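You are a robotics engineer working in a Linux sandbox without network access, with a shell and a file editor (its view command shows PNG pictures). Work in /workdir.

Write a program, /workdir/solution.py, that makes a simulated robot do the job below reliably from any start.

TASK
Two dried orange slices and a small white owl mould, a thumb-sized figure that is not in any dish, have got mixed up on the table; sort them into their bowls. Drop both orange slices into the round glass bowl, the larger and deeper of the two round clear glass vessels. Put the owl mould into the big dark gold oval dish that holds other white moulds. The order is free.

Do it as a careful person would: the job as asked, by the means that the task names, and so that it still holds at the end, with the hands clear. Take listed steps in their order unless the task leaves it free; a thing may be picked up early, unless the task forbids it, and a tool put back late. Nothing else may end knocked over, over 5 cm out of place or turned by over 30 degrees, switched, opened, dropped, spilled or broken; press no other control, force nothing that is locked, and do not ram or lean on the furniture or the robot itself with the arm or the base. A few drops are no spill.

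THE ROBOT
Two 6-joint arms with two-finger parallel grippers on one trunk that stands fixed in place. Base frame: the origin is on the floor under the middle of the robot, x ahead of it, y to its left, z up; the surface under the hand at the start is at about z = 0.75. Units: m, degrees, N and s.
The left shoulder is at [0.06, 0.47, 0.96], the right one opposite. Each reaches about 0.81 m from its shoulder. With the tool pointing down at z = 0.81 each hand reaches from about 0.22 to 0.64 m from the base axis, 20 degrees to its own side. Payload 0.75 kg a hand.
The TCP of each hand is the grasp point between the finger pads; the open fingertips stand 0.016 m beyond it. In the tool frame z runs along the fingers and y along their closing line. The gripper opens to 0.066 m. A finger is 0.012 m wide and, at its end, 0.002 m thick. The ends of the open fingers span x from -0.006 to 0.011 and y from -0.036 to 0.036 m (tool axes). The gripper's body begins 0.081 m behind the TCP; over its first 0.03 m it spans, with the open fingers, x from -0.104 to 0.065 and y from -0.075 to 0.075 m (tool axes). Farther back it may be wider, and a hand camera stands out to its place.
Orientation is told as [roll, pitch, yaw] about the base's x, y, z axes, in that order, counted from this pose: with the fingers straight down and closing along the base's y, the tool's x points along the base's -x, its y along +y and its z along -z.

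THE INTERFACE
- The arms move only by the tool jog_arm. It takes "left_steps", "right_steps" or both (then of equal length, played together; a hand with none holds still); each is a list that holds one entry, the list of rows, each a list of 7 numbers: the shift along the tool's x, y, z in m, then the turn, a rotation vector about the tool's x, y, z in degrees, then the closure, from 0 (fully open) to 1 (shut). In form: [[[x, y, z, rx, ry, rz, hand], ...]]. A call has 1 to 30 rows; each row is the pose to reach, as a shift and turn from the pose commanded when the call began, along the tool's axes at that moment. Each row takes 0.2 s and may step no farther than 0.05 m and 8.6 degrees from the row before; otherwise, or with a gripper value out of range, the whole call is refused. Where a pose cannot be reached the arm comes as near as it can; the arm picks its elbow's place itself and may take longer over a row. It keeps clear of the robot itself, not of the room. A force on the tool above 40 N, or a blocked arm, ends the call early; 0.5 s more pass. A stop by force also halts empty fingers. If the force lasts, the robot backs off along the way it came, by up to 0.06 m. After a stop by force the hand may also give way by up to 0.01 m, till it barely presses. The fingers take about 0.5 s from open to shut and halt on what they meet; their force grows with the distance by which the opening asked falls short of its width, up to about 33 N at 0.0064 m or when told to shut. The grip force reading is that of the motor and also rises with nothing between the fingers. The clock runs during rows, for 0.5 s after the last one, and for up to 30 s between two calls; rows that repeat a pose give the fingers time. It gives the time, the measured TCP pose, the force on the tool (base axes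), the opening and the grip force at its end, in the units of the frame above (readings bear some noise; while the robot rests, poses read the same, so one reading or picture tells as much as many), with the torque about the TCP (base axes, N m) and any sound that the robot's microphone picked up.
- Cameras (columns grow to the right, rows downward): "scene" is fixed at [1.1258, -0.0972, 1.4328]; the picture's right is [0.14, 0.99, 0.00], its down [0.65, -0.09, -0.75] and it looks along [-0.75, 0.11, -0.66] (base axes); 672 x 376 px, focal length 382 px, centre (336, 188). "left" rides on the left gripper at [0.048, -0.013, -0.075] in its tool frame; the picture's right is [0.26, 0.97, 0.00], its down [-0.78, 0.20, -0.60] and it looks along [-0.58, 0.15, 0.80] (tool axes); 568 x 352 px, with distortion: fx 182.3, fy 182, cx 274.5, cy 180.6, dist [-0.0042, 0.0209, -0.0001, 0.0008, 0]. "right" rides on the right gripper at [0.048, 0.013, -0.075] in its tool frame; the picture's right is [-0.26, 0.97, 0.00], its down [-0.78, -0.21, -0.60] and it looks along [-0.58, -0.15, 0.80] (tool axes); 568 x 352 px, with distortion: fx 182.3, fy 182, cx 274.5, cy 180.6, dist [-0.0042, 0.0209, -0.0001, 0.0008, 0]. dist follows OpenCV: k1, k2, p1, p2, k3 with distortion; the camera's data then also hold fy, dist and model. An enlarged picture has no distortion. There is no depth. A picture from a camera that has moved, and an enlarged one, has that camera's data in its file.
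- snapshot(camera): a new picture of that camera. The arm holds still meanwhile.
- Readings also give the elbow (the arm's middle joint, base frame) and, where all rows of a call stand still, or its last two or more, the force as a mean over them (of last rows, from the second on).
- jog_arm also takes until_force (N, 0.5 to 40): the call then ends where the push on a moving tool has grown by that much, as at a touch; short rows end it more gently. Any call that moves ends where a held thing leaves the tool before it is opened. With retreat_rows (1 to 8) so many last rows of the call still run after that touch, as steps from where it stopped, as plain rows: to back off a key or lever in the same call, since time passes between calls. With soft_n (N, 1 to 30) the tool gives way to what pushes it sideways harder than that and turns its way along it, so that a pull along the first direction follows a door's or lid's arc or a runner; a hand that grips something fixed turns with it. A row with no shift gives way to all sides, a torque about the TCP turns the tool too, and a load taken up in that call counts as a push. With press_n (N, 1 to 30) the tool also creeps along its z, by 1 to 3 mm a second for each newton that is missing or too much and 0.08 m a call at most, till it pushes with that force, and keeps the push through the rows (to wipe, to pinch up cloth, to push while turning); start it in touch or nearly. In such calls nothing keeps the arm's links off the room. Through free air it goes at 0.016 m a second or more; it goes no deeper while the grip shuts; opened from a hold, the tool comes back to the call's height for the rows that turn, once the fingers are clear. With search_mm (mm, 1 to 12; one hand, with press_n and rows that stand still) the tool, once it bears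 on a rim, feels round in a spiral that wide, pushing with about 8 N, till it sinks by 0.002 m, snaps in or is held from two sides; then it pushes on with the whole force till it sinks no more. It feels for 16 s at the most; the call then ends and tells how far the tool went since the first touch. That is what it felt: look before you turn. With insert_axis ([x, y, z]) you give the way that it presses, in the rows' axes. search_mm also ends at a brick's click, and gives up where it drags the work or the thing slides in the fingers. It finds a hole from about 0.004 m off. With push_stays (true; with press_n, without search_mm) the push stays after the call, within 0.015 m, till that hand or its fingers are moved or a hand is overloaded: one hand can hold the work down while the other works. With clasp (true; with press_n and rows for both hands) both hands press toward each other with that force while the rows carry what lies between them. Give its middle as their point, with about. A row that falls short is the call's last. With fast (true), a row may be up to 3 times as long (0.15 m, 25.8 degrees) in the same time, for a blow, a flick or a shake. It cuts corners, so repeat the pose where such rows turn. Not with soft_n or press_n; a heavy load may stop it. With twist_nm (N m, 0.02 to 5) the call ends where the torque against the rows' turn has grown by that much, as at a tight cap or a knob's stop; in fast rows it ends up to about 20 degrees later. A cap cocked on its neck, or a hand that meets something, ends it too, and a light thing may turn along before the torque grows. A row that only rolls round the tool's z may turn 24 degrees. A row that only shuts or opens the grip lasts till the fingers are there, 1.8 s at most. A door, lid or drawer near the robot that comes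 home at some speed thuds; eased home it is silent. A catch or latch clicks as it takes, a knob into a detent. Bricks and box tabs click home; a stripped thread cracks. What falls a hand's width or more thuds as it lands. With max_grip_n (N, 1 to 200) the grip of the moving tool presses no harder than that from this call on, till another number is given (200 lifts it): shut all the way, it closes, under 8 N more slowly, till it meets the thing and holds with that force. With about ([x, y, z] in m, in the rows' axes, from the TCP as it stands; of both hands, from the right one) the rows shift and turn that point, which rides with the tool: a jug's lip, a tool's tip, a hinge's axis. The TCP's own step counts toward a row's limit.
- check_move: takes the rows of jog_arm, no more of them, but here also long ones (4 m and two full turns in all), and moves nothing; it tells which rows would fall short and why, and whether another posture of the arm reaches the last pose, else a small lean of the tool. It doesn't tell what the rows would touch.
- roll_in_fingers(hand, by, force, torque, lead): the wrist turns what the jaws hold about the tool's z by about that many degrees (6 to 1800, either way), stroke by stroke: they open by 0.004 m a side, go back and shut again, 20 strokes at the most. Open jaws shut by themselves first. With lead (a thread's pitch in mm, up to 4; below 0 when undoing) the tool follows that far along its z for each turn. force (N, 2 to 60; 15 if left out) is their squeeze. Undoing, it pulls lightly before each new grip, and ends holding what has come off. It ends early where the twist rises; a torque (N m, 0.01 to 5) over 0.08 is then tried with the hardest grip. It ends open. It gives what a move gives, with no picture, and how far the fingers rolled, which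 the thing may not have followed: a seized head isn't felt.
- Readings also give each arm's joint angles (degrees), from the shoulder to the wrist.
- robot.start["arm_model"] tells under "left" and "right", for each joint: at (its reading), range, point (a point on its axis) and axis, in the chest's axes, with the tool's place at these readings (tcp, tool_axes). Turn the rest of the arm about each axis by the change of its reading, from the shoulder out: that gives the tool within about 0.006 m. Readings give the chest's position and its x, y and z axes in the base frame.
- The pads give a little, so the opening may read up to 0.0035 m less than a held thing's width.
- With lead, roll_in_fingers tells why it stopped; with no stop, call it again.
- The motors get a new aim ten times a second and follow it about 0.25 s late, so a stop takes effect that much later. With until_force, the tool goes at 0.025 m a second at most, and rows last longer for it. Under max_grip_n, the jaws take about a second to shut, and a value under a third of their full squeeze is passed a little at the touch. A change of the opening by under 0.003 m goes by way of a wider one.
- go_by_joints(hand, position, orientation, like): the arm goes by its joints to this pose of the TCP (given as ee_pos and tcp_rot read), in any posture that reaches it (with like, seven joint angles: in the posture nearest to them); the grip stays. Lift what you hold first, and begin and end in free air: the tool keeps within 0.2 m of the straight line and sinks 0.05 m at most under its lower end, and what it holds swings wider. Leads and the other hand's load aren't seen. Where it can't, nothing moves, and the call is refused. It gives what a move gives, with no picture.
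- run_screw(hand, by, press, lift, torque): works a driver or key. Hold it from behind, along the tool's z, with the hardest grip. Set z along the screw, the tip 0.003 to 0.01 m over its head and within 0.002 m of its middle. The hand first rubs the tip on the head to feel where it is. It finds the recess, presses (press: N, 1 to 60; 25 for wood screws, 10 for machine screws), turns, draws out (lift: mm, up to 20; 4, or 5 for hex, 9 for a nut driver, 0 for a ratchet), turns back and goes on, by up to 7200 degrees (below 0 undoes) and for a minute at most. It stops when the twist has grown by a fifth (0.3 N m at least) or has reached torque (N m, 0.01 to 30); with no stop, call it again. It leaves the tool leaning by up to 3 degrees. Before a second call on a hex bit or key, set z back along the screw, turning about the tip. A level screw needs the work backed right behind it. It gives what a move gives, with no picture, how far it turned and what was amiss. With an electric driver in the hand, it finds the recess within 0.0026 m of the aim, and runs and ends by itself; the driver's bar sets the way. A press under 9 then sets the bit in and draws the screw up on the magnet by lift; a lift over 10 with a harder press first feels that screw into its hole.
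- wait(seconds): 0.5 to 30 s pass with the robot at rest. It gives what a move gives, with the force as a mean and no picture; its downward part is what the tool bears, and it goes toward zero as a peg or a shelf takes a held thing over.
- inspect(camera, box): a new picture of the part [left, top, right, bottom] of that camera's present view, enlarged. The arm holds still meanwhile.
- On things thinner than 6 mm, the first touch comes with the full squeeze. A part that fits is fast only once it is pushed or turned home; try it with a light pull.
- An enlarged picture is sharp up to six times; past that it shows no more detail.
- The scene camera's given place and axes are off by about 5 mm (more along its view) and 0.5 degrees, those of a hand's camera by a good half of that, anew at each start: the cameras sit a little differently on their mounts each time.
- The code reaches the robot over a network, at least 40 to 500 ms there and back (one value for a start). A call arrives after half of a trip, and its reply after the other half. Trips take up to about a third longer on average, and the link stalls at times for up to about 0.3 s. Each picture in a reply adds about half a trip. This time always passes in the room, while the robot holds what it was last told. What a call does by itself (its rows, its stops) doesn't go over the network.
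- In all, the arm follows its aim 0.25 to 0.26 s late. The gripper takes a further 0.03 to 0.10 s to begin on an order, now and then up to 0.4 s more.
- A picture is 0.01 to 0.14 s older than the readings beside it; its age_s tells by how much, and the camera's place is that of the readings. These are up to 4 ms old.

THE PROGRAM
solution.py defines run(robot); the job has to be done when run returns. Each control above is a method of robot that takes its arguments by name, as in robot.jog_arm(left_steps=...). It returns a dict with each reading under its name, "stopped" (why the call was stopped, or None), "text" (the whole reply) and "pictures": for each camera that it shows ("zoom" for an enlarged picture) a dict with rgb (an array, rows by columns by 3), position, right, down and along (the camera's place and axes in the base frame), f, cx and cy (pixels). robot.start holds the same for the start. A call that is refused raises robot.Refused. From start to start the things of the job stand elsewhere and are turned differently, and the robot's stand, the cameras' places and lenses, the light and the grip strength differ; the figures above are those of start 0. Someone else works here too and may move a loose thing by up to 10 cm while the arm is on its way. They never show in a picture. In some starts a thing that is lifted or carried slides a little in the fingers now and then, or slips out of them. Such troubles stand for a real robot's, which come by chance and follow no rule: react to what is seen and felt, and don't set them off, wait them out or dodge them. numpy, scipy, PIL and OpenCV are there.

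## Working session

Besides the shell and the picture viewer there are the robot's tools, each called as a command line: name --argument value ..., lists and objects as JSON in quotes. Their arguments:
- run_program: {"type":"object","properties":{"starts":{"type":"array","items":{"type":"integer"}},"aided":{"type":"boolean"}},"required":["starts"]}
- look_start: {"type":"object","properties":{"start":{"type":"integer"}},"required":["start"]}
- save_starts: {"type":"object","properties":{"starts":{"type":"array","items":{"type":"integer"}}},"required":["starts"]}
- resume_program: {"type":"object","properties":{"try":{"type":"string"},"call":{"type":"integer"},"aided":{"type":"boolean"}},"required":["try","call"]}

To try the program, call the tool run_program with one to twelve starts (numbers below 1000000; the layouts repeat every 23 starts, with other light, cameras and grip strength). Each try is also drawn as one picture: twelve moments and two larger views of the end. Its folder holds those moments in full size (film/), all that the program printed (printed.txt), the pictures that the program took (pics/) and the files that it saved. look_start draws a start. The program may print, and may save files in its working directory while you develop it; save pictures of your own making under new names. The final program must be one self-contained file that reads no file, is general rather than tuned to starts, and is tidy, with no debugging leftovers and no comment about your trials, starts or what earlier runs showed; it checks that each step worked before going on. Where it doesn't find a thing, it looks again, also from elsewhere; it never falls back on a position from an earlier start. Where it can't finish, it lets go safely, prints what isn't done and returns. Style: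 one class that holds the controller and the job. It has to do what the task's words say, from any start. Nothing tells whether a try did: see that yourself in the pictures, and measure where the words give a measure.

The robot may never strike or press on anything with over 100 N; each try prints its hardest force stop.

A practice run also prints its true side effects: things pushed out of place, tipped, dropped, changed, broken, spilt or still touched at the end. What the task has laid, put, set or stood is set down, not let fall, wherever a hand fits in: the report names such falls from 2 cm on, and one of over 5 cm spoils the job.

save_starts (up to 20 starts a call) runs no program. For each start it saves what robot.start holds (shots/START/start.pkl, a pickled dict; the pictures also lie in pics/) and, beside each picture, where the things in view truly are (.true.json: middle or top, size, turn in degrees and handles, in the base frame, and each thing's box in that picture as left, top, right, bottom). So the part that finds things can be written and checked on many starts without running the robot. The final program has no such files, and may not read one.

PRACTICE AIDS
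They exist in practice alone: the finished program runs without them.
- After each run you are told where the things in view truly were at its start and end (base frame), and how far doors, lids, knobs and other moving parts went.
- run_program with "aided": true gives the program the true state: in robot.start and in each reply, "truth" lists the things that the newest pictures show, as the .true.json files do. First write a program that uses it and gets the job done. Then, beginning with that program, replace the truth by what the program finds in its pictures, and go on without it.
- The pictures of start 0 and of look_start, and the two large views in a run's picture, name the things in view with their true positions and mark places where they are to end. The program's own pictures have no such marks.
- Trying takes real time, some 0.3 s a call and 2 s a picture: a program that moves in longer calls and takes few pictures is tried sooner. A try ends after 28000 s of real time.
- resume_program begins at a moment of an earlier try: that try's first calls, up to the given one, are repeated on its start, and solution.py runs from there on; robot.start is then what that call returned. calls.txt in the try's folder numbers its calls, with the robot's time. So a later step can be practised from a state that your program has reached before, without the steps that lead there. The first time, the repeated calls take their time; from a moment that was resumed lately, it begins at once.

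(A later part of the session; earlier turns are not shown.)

```bash
cd /workdir && wc -l src/* && cat src/a_head* src/b_geo*
```

```text
   23 src/a_head.py
  236 src/b_geo.py
  198 src/c_find.py
  179 src/d_room.py
  572 src/e_job.py
 1208 total
"""Sort two dried orange slices into the round glass bowl and the owl mould into the oval dish.

The scene camera gives a map of the table.  Every hand picture is matched to that
map, which tells where the hand truly is, and the views together give the things
and the heights around them.  Each grasp and release is planned against those
heights, corrected by a close look, and checked before the next step.
"""
from contextlib import suppress
from itertools import product
from types import SimpleNamespace as Record

import cv2
import numpy as np
from scipy.optimize import least_squares
from scipy.spatial.transform import Rotation

TABLE = 0.751
AREA = (0.12, 0.88, -0.56, 0.52)  # mapped part of the table: x from, x to, y from, y to
SIDE = {"left": 1, "right": -1}
DOWN = np.diag([-1.0, 1.0, -1.0])  # tool axes with the fingers straight down
UP = np.array([0.0, 0.0, 1.0])
FULL_OPENING = 0.066
TIP, TIP_FRONT, TIP_REAR = 0.016, -0.0016, 0.0083  # the end of a finger: its tool z, and its span in tool x


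# ---------------------------------------------------------------- views and maps

def turn(rotvec):
    return cv2.Rodrigues(np.asarray(rotvec, float))[0]


def turn_vector(rot):
    return Rotation.from_matrix(rot).as_rotvec()


def make_view(picture):
    """A picture without distortion, with its camera and a mask of usable pixels."""
    axes = np.stack([picture["right"], picture["down"], picture["along"]], 1)
    lens = np.array([[picture["f"], 0, picture["cx"] - 0.5], [0, picture["f"], picture["cy"] - 0.5], [0, 0, 1]])
    return Record(rgb=picture["rgb"], mask=np.ones(picture["rgb"].shape[:2], np.uint8), lens=lens,
                  pos=np.array(picture["position"], float), rot=Rotation.from_matrix(axes).as_matrix())


def altered(record, **fields):
    return Record(**{**vars(record), **fields})


def join_tiles(tiles):
    """One large view from enlarged parts of the same camera's picture."""
    f = tiles[0].lens[0, 0]
    corners = np.concatenate([(np.array([[0, 0], t.mask.shape[::-1]]) - t.lens[:2, 2]) * f / t.lens[0, 0]
                              for t in tiles])
    low, size = corners.min(0), tuple(np.ptp(corners, axis=0).astype(int))
    lens = np.array([[f, 0, -low[0]], [0, f, -low[1]], [0, 0, 1]])
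    total, weight = np.zeros((size[1], size[0], 3), np.float32), np.zeros(size[::-1], np.float32)
    for tile in tiles:
        warp = lens @ np.linalg.inv(tile.lens)
        blend = cv2.distanceTransform(np.pad(tile.mask[1:-1, 1:-1], 1), cv2.DIST_L2, 3)
        blend = cv2.warpPerspective(blend, warp, size)
        total += cv2.warpPerspective(tile.rgb, warp, size, borderMode=cv2.BORDER_REPLICATE) * blend[..., None]
        weight += blend
    rgb = (total / np.maximum(weight, 1e-6)[..., None]).astype(np.uint8)
    return altered(tiles[0], rgb=rgb, mask=(weight > 0).astype(np.uint8), lens=lens)


def project(view, points):
    local = (np.asarray(points) - view.pos) @ view.rot
    return local[..., :2] / np.maximum(local[..., 2:], 1e-3) * view.lens[0, 0] + view.lens[:2, 2]


def on_plane(origin, rays, z):
    return origin + rays * ((z - origin[2]) / rays[..., 2:])


def make_grid(area, step):
    """Cells over a part of the table: rows run along x, columns along y."""
    return Record(origin=np.array([area[0], area[2]]), step=step,
                  shape=(round((area[1] - area[0]) / step) + 1, round((area[3] - area[2]) / step) + 1))


def cell_places(grid):
    return np.moveaxis(np.indices(grid.shape), 0, -1) * grid.step + grid.origin


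def look_up(image, grid, points):
    cells = np.rint((np.asarray(points)[..., :2] - grid.origin) / grid.step).astype(int)
    return image[np.clip(cells[..., 0], 0, grid.shape[0] - 1), np.clip(cells[..., 1], 0, grid.shape[1] - 1)]


def plane_warp(view, grid, z):
    """The homography from (column, row) of a level grid to the view's pixels."""
    place = np.array([[0, grid.step, grid.origin[0]], [grid.step, 0, grid.origin[1]], [0, 0, z]])
    return view.lens @ view.rot.T @ (place - np.outer(view.pos, [0, 0, 1]))


def from_above(view, grid, z, image=None):
    """The view laid onto a level grid, and where that is valid."""
    warp, size = plane_warp(view, grid, z), grid.shape[::-1]
    image = view.rgb if image is None else image
    flat = cv2.warpPerspective(image, warp, size, flags=cv2.INTER_LINEAR | cv2.WARP_INVERSE_MAP)
    seen = cv2.warpPerspective(view.mask, warp, size, flags=cv2.INTER_NEAREST | cv2.WARP_INVERSE_MAP) > 0
    rows, columns = np.ogrid[:grid.shape[0], :grid.shape[1]]
    return flat, seen & (warp[2, 0] * columns + warp[2, 1] * rows + warp[2, 2] > 0)


def pixels_in(view, step):
    return step * view.lens[0, 0] / (1.2 * (view.pos[2] - TABLE))


def smoothed_for(view, step, image):
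    """The image blurred just enough to be sampled at this step on the table."""
    pixels = pixels_in(view, step)
    return cv2.GaussianBlur(image, (0, 0), 0.45 * pixels) if pixels > 1.3 else image


def log_grey(view):
    return np.log(view.rgb.astype(np.float32).mean(2) + 12)


def masked_blur(image, seen, sigma):
    weight = seen.astype(np.float32)
    return cv2.GaussianBlur(image * weight, (0, 0), sigma) / (cv2.GaussianBlur(weight, (0, 0), sigma) + 1e-4)


def texture(view, grid, fine, coarse):
    """The pattern on the table as this view shows it, free of shading."""
    grey, seen = from_above(view, grid, TABLE, smoothed_for(view, grid.step, log_grey(view)))
    band = masked_blur(grey, seen, fine / grid.step) - masked_blur(grey, seen, coarse / grid.step)
    return np.tanh(band / 0.1) * seen, seen


def finger_section(z):
    """A finger's front and rear edge (tool x) and its thickness at this tool z."""
    return [np.interp(z, [-0.04, TIP], ends) for ends in ([-0.026, TIP_FRONT], [0.028, TIP_REAR], [0.029, 0.003])]


def finger_corners(opening):
    """Corner points of the two fingers in tool axes."""
    sections = [(z, *finger_section(z)) for z in (TIP, -0.04, -0.081)]
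    return [np.array([[x, side * (opening / 2 + out), z] for z, front, rear, thick in sections
                      for x in (front, rear) for out in (0, thick)]) for side in (-1, 1)]


def hide(view, points, margin):
    """Mask out what the convex body with these corners covers."""
    hull = cv2.convexHull(np.clip(project(view, points), -9000, 9000).astype(np.int32))
    cv2.fillConvexPoly(view.mask, hull, 0)
    cv2.polylines(view.mask, [hull], True, 0, max(1, int(2 * margin * view.lens[0, 0])))


# ---------------------------------------------------------------- where the cameras truly are

MAP = make_grid(AREA, 0.001)
TIP_OUTLINE = np.array([[0.0106, 0.0075, 0.004], [TIP_REAR, 0.002, TIP], [TIP_REAR, 0, TIP], [TIP_FRONT, 0, TIP],
                        [-0.0057, 0.0011, 0.004]])


def camera_place(view):
    """Where a hand's camera sits, from the outline of the wide open fingers; None if that is not clear.

    The view and the result are in tool axes."""
    corners = np.array([((TIP_OUTLINE + [0, FULL_OPENING / 2, 0]) * [1, side, 1])[::side] for side in (-1, 1)])
    points = np.linspace(corners[:, :-1], corners[:, 1:], 12)[1:-1]
    along = project(view, corners[:, 1:]) - project(view, corners[:, :-1])
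    outward = along[..., ::-1] * [-1, 1] / np.linalg.norm(along, axis=-1, keepdims=True)
    pos, red = view.pos, cv2.GaussianBlur(view.rgb[..., 0].astype(np.float32), (0, 0), 1)
    for step, width, contrast in ((0.001, 4, 25), (0.0002, 1.5, 150)):
        choices = pos + step * np.array(list(product(range(-10, 11), repeat=3)))
        pixels = project(view, points + (view.pos - choices)[:, None, None, None])
        outside, inside = (cv2.remap(red, np.float32(pixels + way * outward).reshape(len(choices), -1, 2), None,
                                     cv2.INTER_LINEAR, borderMode=cv2.BORDER_REPLICATE) for way in (width, -width))
        best = np.tanh((outside - inside) / contrast).mean(1).argmax()
        pos = choices[best]
    return pos if (outside[best] - inside[best] > 8).mean() > 0.75 else None


def shifted(view, change, pivot):
    """The view moved by change[:3] and turned by change[3:] about a point."""
    rot = turn(change[3:])
    return altered(view, pos=pivot + change[:3] + rot @ (view.pos - pivot), rot=rot @ view.rot)


def match_patches(view, chart, search):
    """Pairs of table points: where the view puts a patch, and where the map has it."""
    pattern, seen = texture(view, MAP, 0.0012, 0.008)
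    height = view.pos[2] - TABLE
    half = int(np.clip(90 * height, 12, 24))
    whole = cv2.erode(seen.astype(np.uint8), np.ones((2 * half + 1,) * 2, np.uint8), borderValue=0) > 0
    whole &= chart.seen & (np.linalg.norm(chart.places - view.pos[:2], axis=2) < 1.3 * height + 0.02)
    edge, stride = half + search, max(8, int(np.sqrt(whole.sum() / 220)))
    pairs = []
    for i, j in np.argwhere(whole[edge:-edge:stride, edge:-edge:stride]) * stride + edge:
        patch = pattern[i - half:i + half + 1, j - half:j + half + 1]
        fit = cv2.matchTemplate(chart.pattern[i - edge:i + edge + 1, j - edge:j + edge + 1], patch,
                                cv2.TM_CCOEFF_NORMED)
        _, best, _, (b, a) = cv2.minMaxLoc(fit)
        if best > 0.45 and 0 < min(a, b) and max(a, b) < 2 * search:
            before, after = fit[[a - 1, a], [b, b - 1]], fit[[a + 1, a], [b, b + 1]]
            peak = np.array([a, b]) + (after - before) / (2 * (2 * best - before - after) + 1e-6)
            here = chart.places[i, j]
            pairs.append([[*here, TABLE], [*(here + (peak - search) * MAP.step), TABLE]])
    return np.array(pairs).reshape(-1, 2, 3)


def make_chart(scene):
    pattern, seen = texture(scene, MAP, 0.0012, 0.008)
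    return Record(pattern=pattern, seen=seen, places=cell_places(MAP))


def register(view, tcp, chart, doubt):
    """The view with its true pose on the map, and the matches behind it; None if it does not match.

    The doubt is how far off the view may be expected to show the table."""
    spread = np.repeat([1.3 * doubt, 4 * doubt], 3)
    stages = (round(3000 * doubt), 0.0012 + doubt / 8), (round(2 + 400 * doubt), 0.001 + doubt / 30)
    change, fitted = np.zeros(6), view
    for search, tolerance in stages:
        pairs = match_patches(fitted, chart, search)
        if len(pairs) < 10:
            return None
        flat = (pairs[..., :2] * 1000).astype(np.float32)
        _, good = cv2.findHomography(flat[:, 0].copy(), flat[:, 1].copy(), cv2.RANSAC, tolerance * 1000)
        if good is None or good.sum() < max(10, 0.25 * len(pairs)):
            return None
        pairs = pairs[good.ravel() > 0]
        rays, targets = (pairs[:, 0] - fitted.pos) @ fitted.rot, pairs[:, 1]

        def misfit(x):
            moved = shifted(view, x, tcp)
            slip = on_plane(moved.pos, rays @ moved.rot.T, TABLE) - targets
            return np.r_[slip[:, :2].ravel() / 0.0015, x / spread]

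        change = least_squares(misfit, change, x_scale=spread).x
        fitted = shifted(view, change, tcp)
    if np.abs(change / spread).max() > 4:
        return None
    return altered(fitted, rays=rays, targets=targets, change=change)


def adjust_scene(scene, sightings):
    """The scene view, corrected so that it agrees with the hands' views and readings.

    A sighting is (hand, view as read, TCP as read, view as registered)."""
    hands = list(SIDE)
    scene_rays = [(fitted.targets[::2] - scene.pos) @ scene.rot for *_, fitted in sightings]
    spread = np.r_[np.repeat([0.007, 0.008], 3), np.tile(np.repeat([0.006, 0.05], 3), 2),
                   np.tile(np.repeat([0.0015, 0.008], 3), len(sightings))]

    def misfit(x):
        parts = x.reshape(-1, 6)
        camera, slips = shifted(scene, parts[0], scene.pos), [x / spread]
        for k, (hand, view, tcp, fitted) in enumerate(sightings):
            moved = shifted(view, parts[1 + hands.index(hand)] + parts[3 + k], tcp)
            slip = (on_plane(moved.pos, fitted.rays[::2] @ moved.rot.T, TABLE)
                    - on_plane(camera.pos, scene_rays[k] @ camera.rot.T, TABLE))
            slips.append(slip[:, :2].ravel() / 0.0008)
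        return np.concatenate(slips)

    return shifted(scene, least_squares(misfit, np.zeros(len(spread)), x_scale=spread).x[:6], scene.pos)
```

```bash
cd /workdir && cat src/c_find*
```

```text
# ---------------------------------------------------------------- finding things by their outlines

def ring(radius, z, other=None):
    """Points on a level circle or ellipse; radii and height in mm."""
    angles = np.linspace(0, 2 * np.pi, 40, endpoint=False)
    return np.stack([radius * np.cos(angles), (other or radius) * np.sin(angles), np.full(40, z)], 1) / 1000


def lathe(*profile):
    return np.concatenate([ring(radius, z) for radius, z in profile])


def square(half, z):
    return np.array([[-half, -half, z], [half, -half, z], [half, half, z], [-half, half, z]]) / 1000


def tiers(*profile):
    return [ring(radius, z) for radius, z in profile]


def make_shape(outlines, body, sure, step=0.002, yaws=(0,)):
    """Outlines are (points, tone, +1 if the tone is stronger inside); the body is a list of level tiers,
    each drawn over the one before; `sure` is the fit that scores 1, from which on a thing counts as found."""
    return Record(outlines=outlines, body=body, sure=sure, step=step, yaws=np.radians(yaws))


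OWL = lathe((13.5, 0), (15.3, 12), (16, 23), (14.9, 36), (13, 46), (10.5, 48))
BELLY = lathe(*[(np.sqrt(44 ** 2 - (z - 38) ** 2), z) for z in range(0, 71, 7)])
DISH_FLOOR = ring(116, 0, 70)
SHAPES = {
    "large slice": make_shape([(ring(17.6, 4), "green", 1), (ring(14, 4), "green", -1)], tiers((21, 4)), 0.46),
    "small slice": make_shape([(ring(16.2, 4), "green", 1), (ring(12.8, 4), "green", -1)], tiers((20, 4)), 0.46),
    "upturned large slice": make_shape([(lathe((20.5, 0), (20.5, 4)), "rind", 1)], tiers((21, 4)), 0.6),
    "upturned small slice": make_shape([(lathe((19, 0), (19, 4)), "rind", 1)], tiers((20, 4)), 0.6),
    "standing owl": make_shape([(OWL, "pale", 1)], tiers((15, 57)), 0.55),
    "lying owl": make_shape([(OWL[:, ::-1] + [-0.024, 0, 0.015], "pale", 1)], [ring(32, 30, 18)], 0.55,
                            0.003, range(0, 180, 20)),
    "bowl": make_shape([(ring(29.6, 72), "light", 1), (ring(31.7, 72), "light", -1), (ring(30.6, 72), "lines", 1),
                        (BELLY, "lines", 1)], tiers((46, 52), (43, 62), (38, 72)), 0.3),
    "dish": make_shape([(np.r_[ring(128, 0, 83), ring(153.5, 38, 105.5)], "red", 1)],
                       [ring(155, 39, 107), ring(140, 28, 93), ring(127, 14, 80), DISH_FLOOR], 0.42,
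                       0.006, range(0, 180, 10)),
    "tealight glass": make_shape([(ring(24, 27), "light", 1), (ring(27, 27), "light", -1)], tiers((31, 28)), 0.3),
    "square glass": make_shape([(square(26.7, 58), "light", 1), (square(30, 58), "light", -1)], [square(30, 59)],
                               0.35, 0.0025, range(0, 90, 15)),
    "cup": make_shape([(lathe((33, 0), (23, 89)), "pale", 1)], tiers((34, 22), (31, 45), (29, 67), (26, 90)), 0.47,
                      0.004),
    "bottle": make_shape([(lathe((10.5, 47), (10.5, 64)), "pale", 1)], tiers((13, 65)), 0.47),
    "candle": make_shape([(lathe((10.5, 136), (9, 290), (2, 303)), "olive", 1),
                          (lathe((44.5, 1), (44.5, 6)), "pale", 1)],
                         tiers((47, 25), (20, 137), (14, 312)), 0.38, 0.003),
}
TONES = {"light": (1.0, 0.5, 0.0), "green": (0.0, 1.0, 0.0), "pale": (-0.6, 0.0, 1.0), "red": (1.5, -1.5, 0.0),
         "rind": (2.0, -3.0, 0.8), "olive": (-2.0, 1.0, 0.0)}


def log_colours(view):
    return np.log(view.rgb + np.float32([25, 15, 12]))


def tone_image(view, tone, step):
    """A weighted sum of the log colours, smoothed for this step; not a number where the view is masked."""
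    image = log_colours(view) @ np.float32(TONES[tone])
    return np.where(view.mask > 0, smoothed_for(view, step, image), np.float32(np.nan))


def line_image(view, step):
    """Which way the lines and edges face, as a vector of twice that angle; it is short where they are unclear."""
    down, right = np.gradient(cv2.GaussianBlur(log_colours(view) @ np.float32(TONES["light"]), (0, 0), 0.7))
    tensor = np.dstack([right ** 2 - down ** 2, 2 * right * down, right ** 2 + down ** 2])
    tensor = cv2.GaussianBlur(tensor, (0, 0), max(0.8, 0.45 * pixels_in(view, step)))
    facing = tensor[..., :2] / (tensor[..., 2:] + np.median(tensor[..., 2]) + np.float32(1e-6))
    return np.where(view.mask[..., None] > 0, facing, np.float32(np.nan))


def placed(points, xy, yaw=0.0, z=TABLE):
    return points @ turn([0, 0, yaw]).T + [xy[0], xy[1], z]


def in_view(view, points, margin):
    depth = ((points - view.pos) @ view.rot[:, 2]).min()
    pixels, border = project(view, points), margin * view.lens[0, 0] / max(depth, 0.03)
    return depth > 0.01 and (pixels.max(0) > -border).all() and (pixels.min(0) - border < view.mask.shape[::-1]).all()


def outline_pixels(view, points, count):
    """Evenly spaced pixels on the outline of a convex body, and their inward normals."""
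    hull = cv2.convexHull(project(view, points).astype(np.float32))[:, 0]
    hull = np.r_[hull, hull[:1]]
    length = np.r_[0, np.cumsum(np.linalg.norm(np.diff(hull, axis=0), axis=1))]
    marks = np.linspace(0, length[-1], count, endpoint=False)
    pixels = np.stack([np.interp(marks, length, axis) for axis in hull.T], 1)
    along = np.roll(pixels, -1, 0) - np.roll(pixels, 1, 0)
    return pixels, along[:, ::-1] * [-1, 1] / (np.linalg.norm(along, axis=1, keepdims=True) + 1e-9)


def sample(image, places):
    return cv2.remap(image, places.astype(np.float32), None, cv2.INTER_LINEAR, borderValue=(np.nan, np.nan))


def outline_evidence(view, images, shape, xy, yaw, offsets, width, count):
    """For each offset from xy: how well the view's edges follow the shape, and how much of it is in view."""
    votes = []
    for points, tone, sign in shape.outlines:
        points = placed(points, xy, yaw)
        middle = points.mean(0)
        depth, centre = (middle - view.pos) @ view.rot[:, 2], project(view, middle)
        if depth < 0.03:
            return np.zeros((2, len(offsets)))
        pixels, inward = outline_pixels(view, points, count)
        places, image = (project(view, middle + offsets) - centre)[:, None] + pixels, images[tone]
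        if tone == "lines":
            facing, (right, down) = sample(image, places), inward.T
            votes.append(facing[..., 0] * (right ** 2 - down ** 2) + facing[..., 1] * 2 * right * down)
        else:
            across = inward * max(0.8, width * view.lens[0, 0] / depth)
            votes.append(np.tanh(sign * (sample(image, places + across) - sample(image, places - across)) / 0.25))
    votes = np.concatenate(votes, 1)
    return np.stack([np.nan_to_num(votes).mean(1), np.isfinite(votes).mean(1)])


def outline_scores(views, images, shape, xy, yaw, offsets, width, count):
    votes, seen = sum(outline_evidence(v, i, shape, xy, yaw, offsets, width, count) for v, i in zip(views, images))
    return votes / (seen + 0.3)


def lattice(steps):
    return np.stack([*np.meshgrid(steps, steps, indexing="ij"), np.zeros((len(steps),) * 2)], -1).reshape(-1, 3)


def spaced(low, high, span):
    count = int(np.ceil((high - low) / span))
    return (low + high) / 2 + (np.arange(count) - (count - 1) / 2) * span


def around(xy, reach):
    return xy[0] - reach, xy[0] + reach, xy[1] - reach, xy[1] + reach


def tone_images(views, shape, steps):
    step, tones = steps * shape.step, {tone for _, tone, _ in shape.outlines}
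    return [{tone: line_image(view, step) if tone == "lines" else tone_image(view, tone, step) for tone in tones}
            for view in views]


def score_in_place(views, thing):
    shape = SHAPES[thing.name]
    return outline_scores(views, tone_images(views, shape, 0.6), shape, thing.xy, thing.yaw, np.zeros((1, 3)),
                          0.55 * shape.step, 80)[0] / shape.sure


def find(views, name, area, keep=3):
    """The places in the area that look most like the shape of this name, best first."""
    shape = SHAPES[name]
    coarse, fine = tone_images(views, shape, 1.3), tone_images(views, shape, 0.6)
    offsets, span = lattice((np.arange(16) - 7.5) * shape.step), 16 * shape.step
    seeds = []
    for xy in product(spaced(*area[:2], span), spaced(*area[2:], span)):
        near = [k for k, view in enumerate(views) if in_view(view, placed(shape.outlines[0][0], xy), span / 2)]
        for yaw in shape.yaws if near else ():
            scores = outline_scores([views[k] for k in near], [coarse[k] for k in near], shape, xy, yaw, offsets,
                                    0.9 * shape.step, 32)
            seeds.append((scores.max(), offsets[scores.argmax(), :2] + xy, yaw))
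    starts = []
    for _, xy, yaw in sorted(seeds, key=lambda seed: -seed[0]):
        if len(starts) < keep + 3 and all(np.linalg.norm(xy - other) > 0.4 * span for other, _ in starts):
            starts.append((xy, yaw))
    found = []
    for xy, yaw in starts + [(np.reshape(area, (2, 2)).mean(1), 0.0)]:
        for scale in (0.5, 0.25):
            offsets = lattice(np.arange(-4, 5) * scale * shape.step)
            turns = np.linspace(-0.25, 0.25, 7) * scale if len(shape.yaws) > 1 else [0.0]
            scores = np.array([outline_scores(views, fine, shape, xy, yaw + extra, offsets, 0.55 * shape.step, 80)
                               for extra in turns])
            i, j = np.unravel_index(scores.argmax(), scores.shape)
            xy, yaw = xy + offsets[j, :2], yaw + turns[i]
        found.append(Record(name=name, kind=name.split()[-1], xy=xy, yaw=yaw, score=scores.max() / shape.sure,
                            body=shape.body))
    return distinct(found, 0.015)[:keep]


def distance(thing, other):
    return np.linalg.norm(thing.xy - other.xy)


def distinct(things, gap):
    """The things, best first, without those that lie close to a better one."""
    kept = []
    for thing in sorted(things, key=lambda thing: -thing.score):
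        if all(distance(thing, other) > gap for other in kept):
            kept.append(thing)
    return kept


def find_any(views, names, area):
    return distinct([thing for name in names for thing in find(views, name, area, 4)], 0.025)
```

```bash
cd /workdir && cat src/d_room*
```

```text
# ---------------------------------------------------------------- room for the hand

ROOM = make_grid((-0.1, 0.95, -0.7, 0.7), 0.002)
MARGINS = np.array([-4, 0, 3, 6, 9, 12, 16, 22]) / 1000
PLATFORM = np.array([[-0.1, -0.62, 0.086], [0.175, -0.62, 0.086], [0.175, 0.62, 0.086], [-0.1, 0.62, 0.086]])


def disc(radius):
    return cv2.getStructuringElement(cv2.MORPH_ELLIPSE, (2 * round(radius / ROOM.step) + 1,) * 2)


def drawn(body, xy=(0, 0), yaw=0.0):
    """Heights over the table of a body of tiers."""
    heights = np.zeros(ROOM.shape, np.float32)
    for tier in body:
        cells = (placed(tier, xy, yaw)[:, :2] - ROOM.origin) / ROOM.step
        cv2.fillPoly(heights, [np.rint(16 * cells[:, ::-1]).astype(np.int32)], float(tier[0, 2]), shift=4)
    return heights


def lies_in(xy, outline, thing):
    return cv2.pointPolygonTest(np.float32(placed(outline, thing.xy, thing.yaw)[:, :2]), tuple(map(float, xy)), 0) > 0


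def mould_tiers(view, dish):
    """Whatever looks pale on the dish's floor, taken to be as tall as a mould, in the dish's own frame."""
    pale, seen = from_above(view, ROOM, TABLE + 0.003, tone_image(view, "pale", 0.003))
    floor, seen = drawn([DISH_FLOOR + UP], dish.xy, dish.yaw) > 0, seen & np.isfinite(pale)
    bare = np.percentile(pale[floor & seen], 25) if (floor & seen).any() else 0
    taken = cv2.morphologyEx((floor & (~seen | (pale > bare + 0.8))).astype(np.uint8), cv2.MORPH_OPEN, disc(0.004))
    outlines = [cells[:, 0, ::-1] * ROOM.step + ROOM.origin - dish.xy
                for cells in cv2.findContours(taken, cv2.RETR_EXTERNAL, cv2.CHAIN_APPROX_SIMPLE)[0]]
    return [np.c_[outline, np.full(len(outline), 0.045)] @ turn(dish.yaw * UP) for outline in outlines]


def litter_map(views):
    """How much each cell stands out from the table in all views, as sticks, wicks and pipettes do."""
    litter = np.full(ROOM.shape, np.nan, np.float32)
    for view in views:
        pale, seen = from_above(view, ROOM, TABLE + 0.004, tone_image(view, "pale", 0.005))
        seen &= np.isfinite(pale)
        pale = np.where(seen, pale, 0).astype(np.float32)
        ridges = cv2.morphologyEx(np.where(seen, pale, pale.max()), cv2.MORPH_TOPHAT, disc(0.012))
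        litter = np.fmin(litter, np.where(seen, ridges, np.nan))
    return cv2.dilate(np.clip(np.nan_to_num(litter) / 0.15 - 1.5, 0, 1).astype(np.float32), disc(0.006))


def make_room(heights):
    """For each margin, the level that the hand must stay above."""
    grown = [(cv2.dilate if margin >= 0 else cv2.erode)(heights, disc(abs(margin))) for margin in MARGINS]
    return np.stack([np.where(h > 0, TABLE + h + margin, 0) for h, margin in zip(grown, MARGINS)], -1)


def hand_points(opening):
    """Points on the outside of the fingers and the gripper's body, in tool axes."""
    points = []
    for z in np.arange(TIP, -0.075, -0.007):
        front, rear, thick = finger_section(z)
        points += [[x, side * (opening / 2 + out), z] for side in (-1, 1)
                   for x, out in [(front, 0), (rear, 0), *((x, thick) for x in np.linspace(front, rear, 4))]]
    for x, y in product(np.linspace(-0.104, 0.068, 14), np.linspace(-0.075, 0.075, 12)):
        rim = abs(y) > 0.07 or not -0.1 < x < 0.06
        face = -0.072 if x > 0.025 and abs(y) < 0.04 else -0.081
        points += [[x, y, z] for z in ((face, -0.11, -0.14, -0.17) if rim else (face,))]
    return np.array(points)


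def grasp_place(thing, places, rot, floor=TABLE):
    """Where the TCP is when it holds a thing that rests at one of these places.

    A slice is held by the very ends of the fingers, with their lower corners on the floor."""
    feet = np.insert(places, 2, floor, axis=-1)
    if thing.kind == "owl":
        return feet + (0.027 if thing.name == "standing owl" else 0.021) * UP - 0.002 * rot[:, 0]
    bite = rot @ [(TIP_FRONT + TIP_REAR) / 2 - 0.0075 * rot[2, 0], 0, TIP]
    return feet - np.append(bite[:2], min(rot[2] @ [x, 0, TIP] for x in (TIP_FRONT, TIP_REAR)))


def held_points(thing, lean):
    """Points on the foot and the top of a thing that was grasped with this lean, in tool axes."""
    rot, tier = tool_axes(0, lean), thing.body[0][::2]
    return (np.r_[tier * [1, 1, 0], tier] - grasp_place(thing, np.zeros(2), rot, 0)) @ rot


def clearance(room, points):
    """The widest margin that each set of points keeps."""
    kept = (points[..., 2:] > look_up(room, ROOM, points)).all(-2).sum(-1)
    return np.r_[-0.02, MARGINS][kept]


def tool_axes(heading, lean):
    """Fingers down, leaning toward a heading by so many degrees; the closing line stays level."""
    return Rotation.from_euler("yz", [-lean, heading], degrees=True).as_matrix() @ DOWN


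# ---------------------------------------------------------------- the arm

JOINTS = [0, 1, 3, 4, 5, 6]
WRIST, REACH = 0.2, 0.58  # from the wrist to the TCP, and from the shoulder to the wrist
PLAY = np.radians([[-0.2, -2.1, -1.1, -0.2, -0.3, -0.3],  # how far a joint's aim leads it going down ...
                   [0.25, -0.1, 0.1, 0.15, 0.3, 0.25]])  # ... and going up in angle


def make_arm(start, hand):
    model, chest = start["arm_model"][hand], np.array(start["chest position"])
    axes = np.array(model["axis"])[JOINTS]
    return Record(at=np.radians(model["at"])[JOINTS], points=np.array(model["point"])[JOINTS] + chest,
                  axes=axes / np.linalg.norm(axes, axis=1, keepdims=True), tcp=np.array(model["tcp"]) + chest,
                  rot=Rotation.from_matrix(np.array(model["tool_axes"]).T).as_matrix(),
                  shoulder=np.array(model["point"][1]) + chest, aim=None, lead=PLAY.copy(), closure=0.0,
                  error=np.zeros(6), camera=None, load=None)


def forward(arm, angles):
    """The TCP's position and axes at these joint angles, and their Jacobian."""
    rot, shift, axes, points = np.eye(3), np.zeros(3), [], []
    for axis, point, angle in zip(arm.axes, arm.points, angles - arm.at):
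        axes.append(rot @ axis)
        points.append(rot @ point + shift)
        step = turn(axis * angle)
        rot, shift = rot @ step, rot @ (point - step @ point) + shift
    pos = rot @ arm.tcp + shift
    return pos, rot @ arm.rot, np.r_[np.cross(axes, pos - np.array(points)).T, np.transpose(axes)]


def inverse(arm, pos, rot, angles):
    """The joint angles near the given ones that reach this pose."""
    for _ in range(40):
        now_pos, now_rot, jacobian = forward(arm, angles)
        error = np.r_[pos - now_pos, turn_vector(rot @ now_rot.T)]
        if np.abs(error).max() < 1e-5:
            break
        step = np.linalg.solve(jacobian.T @ jacobian + 1e-5 * np.eye(6), jacobian.T @ error)
        angles = angles + step * min(1, 0.2 / np.abs(step).max())
    return angles


def stretch(arm, pos, rot):
    return np.linalg.norm(pos - WRIST * rot[:, 2] - arm.shoulder, axis=-1)


def within_reach(arm, pos, rot, reach=REACH + 0.008):
    """The position drawn level toward the shoulder as far as the arm needs it."""
    out = pos - WRIST * rot[:, 2] - arm.shoulder
    span = np.sqrt(max(reach ** 2 - out[2] ** 2, 0.01))
    return pos - np.append(out[:2], 0) * max(0, 1 - span / np.linalg.norm(out[:2]))


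def bearing(arm, xy):
    return np.degrees(np.arctan2(*(np.asarray(xy)[:2] - arm.shoulder[:2])[::-1]))


def best_stance(arm, room, spots_for, points, leans, headings=None, penalty=None):
    """The reachable stance that leaves the hand most room; spots_for gives the TCP's choices for its axes."""
    best, spots = Record(cost=np.inf), spots_for(DOWN)
    if not len(spots):
        return best
    ahead = bearing(arm, spots.mean(0))
    turns = np.arange(-90, 91, 7.5) if headings is None else (headings - ahead + 180) % 360 - 180
    for lean, away in product(leans, turns[np.abs(turns) <= 100]):
        rot = tool_axes(ahead + away, lean)
        spots = spots_for(rot)
        far = np.maximum(stretch(arm, spots, rot), stretch(arm, spots + 0.045 * UP, rot))
        spots, far = spots[far < REACH], far[far < REACH]
        if len(spots):
            gaps = clearance(room, spots[:, None] + points @ rot.T)
            costs = (10 * np.exp(-gaps / 0.006) + (lean / 30) ** 2 + 0.5 * (away / 90) ** 2
                     + 20 * np.maximum(far - 0.55, 0) + (penalty(spots, rot) if penalty else 0))
            k = costs.argmin()
            if costs[k] < best.cost and gaps[k] >= MARGINS[0]:
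                best = Record(cost=costs[k], pos=spots[k], rot=rot, lean=lean, gap=gaps[k])
    return best


def between(start, goal, share):
    """The pose that lies this share of the way from one pose to another."""
    return start[0] + share * (goal[0] - start[0]), turn(share * turn_vector(goal[1] @ start[1].T)) @ start[1]
```

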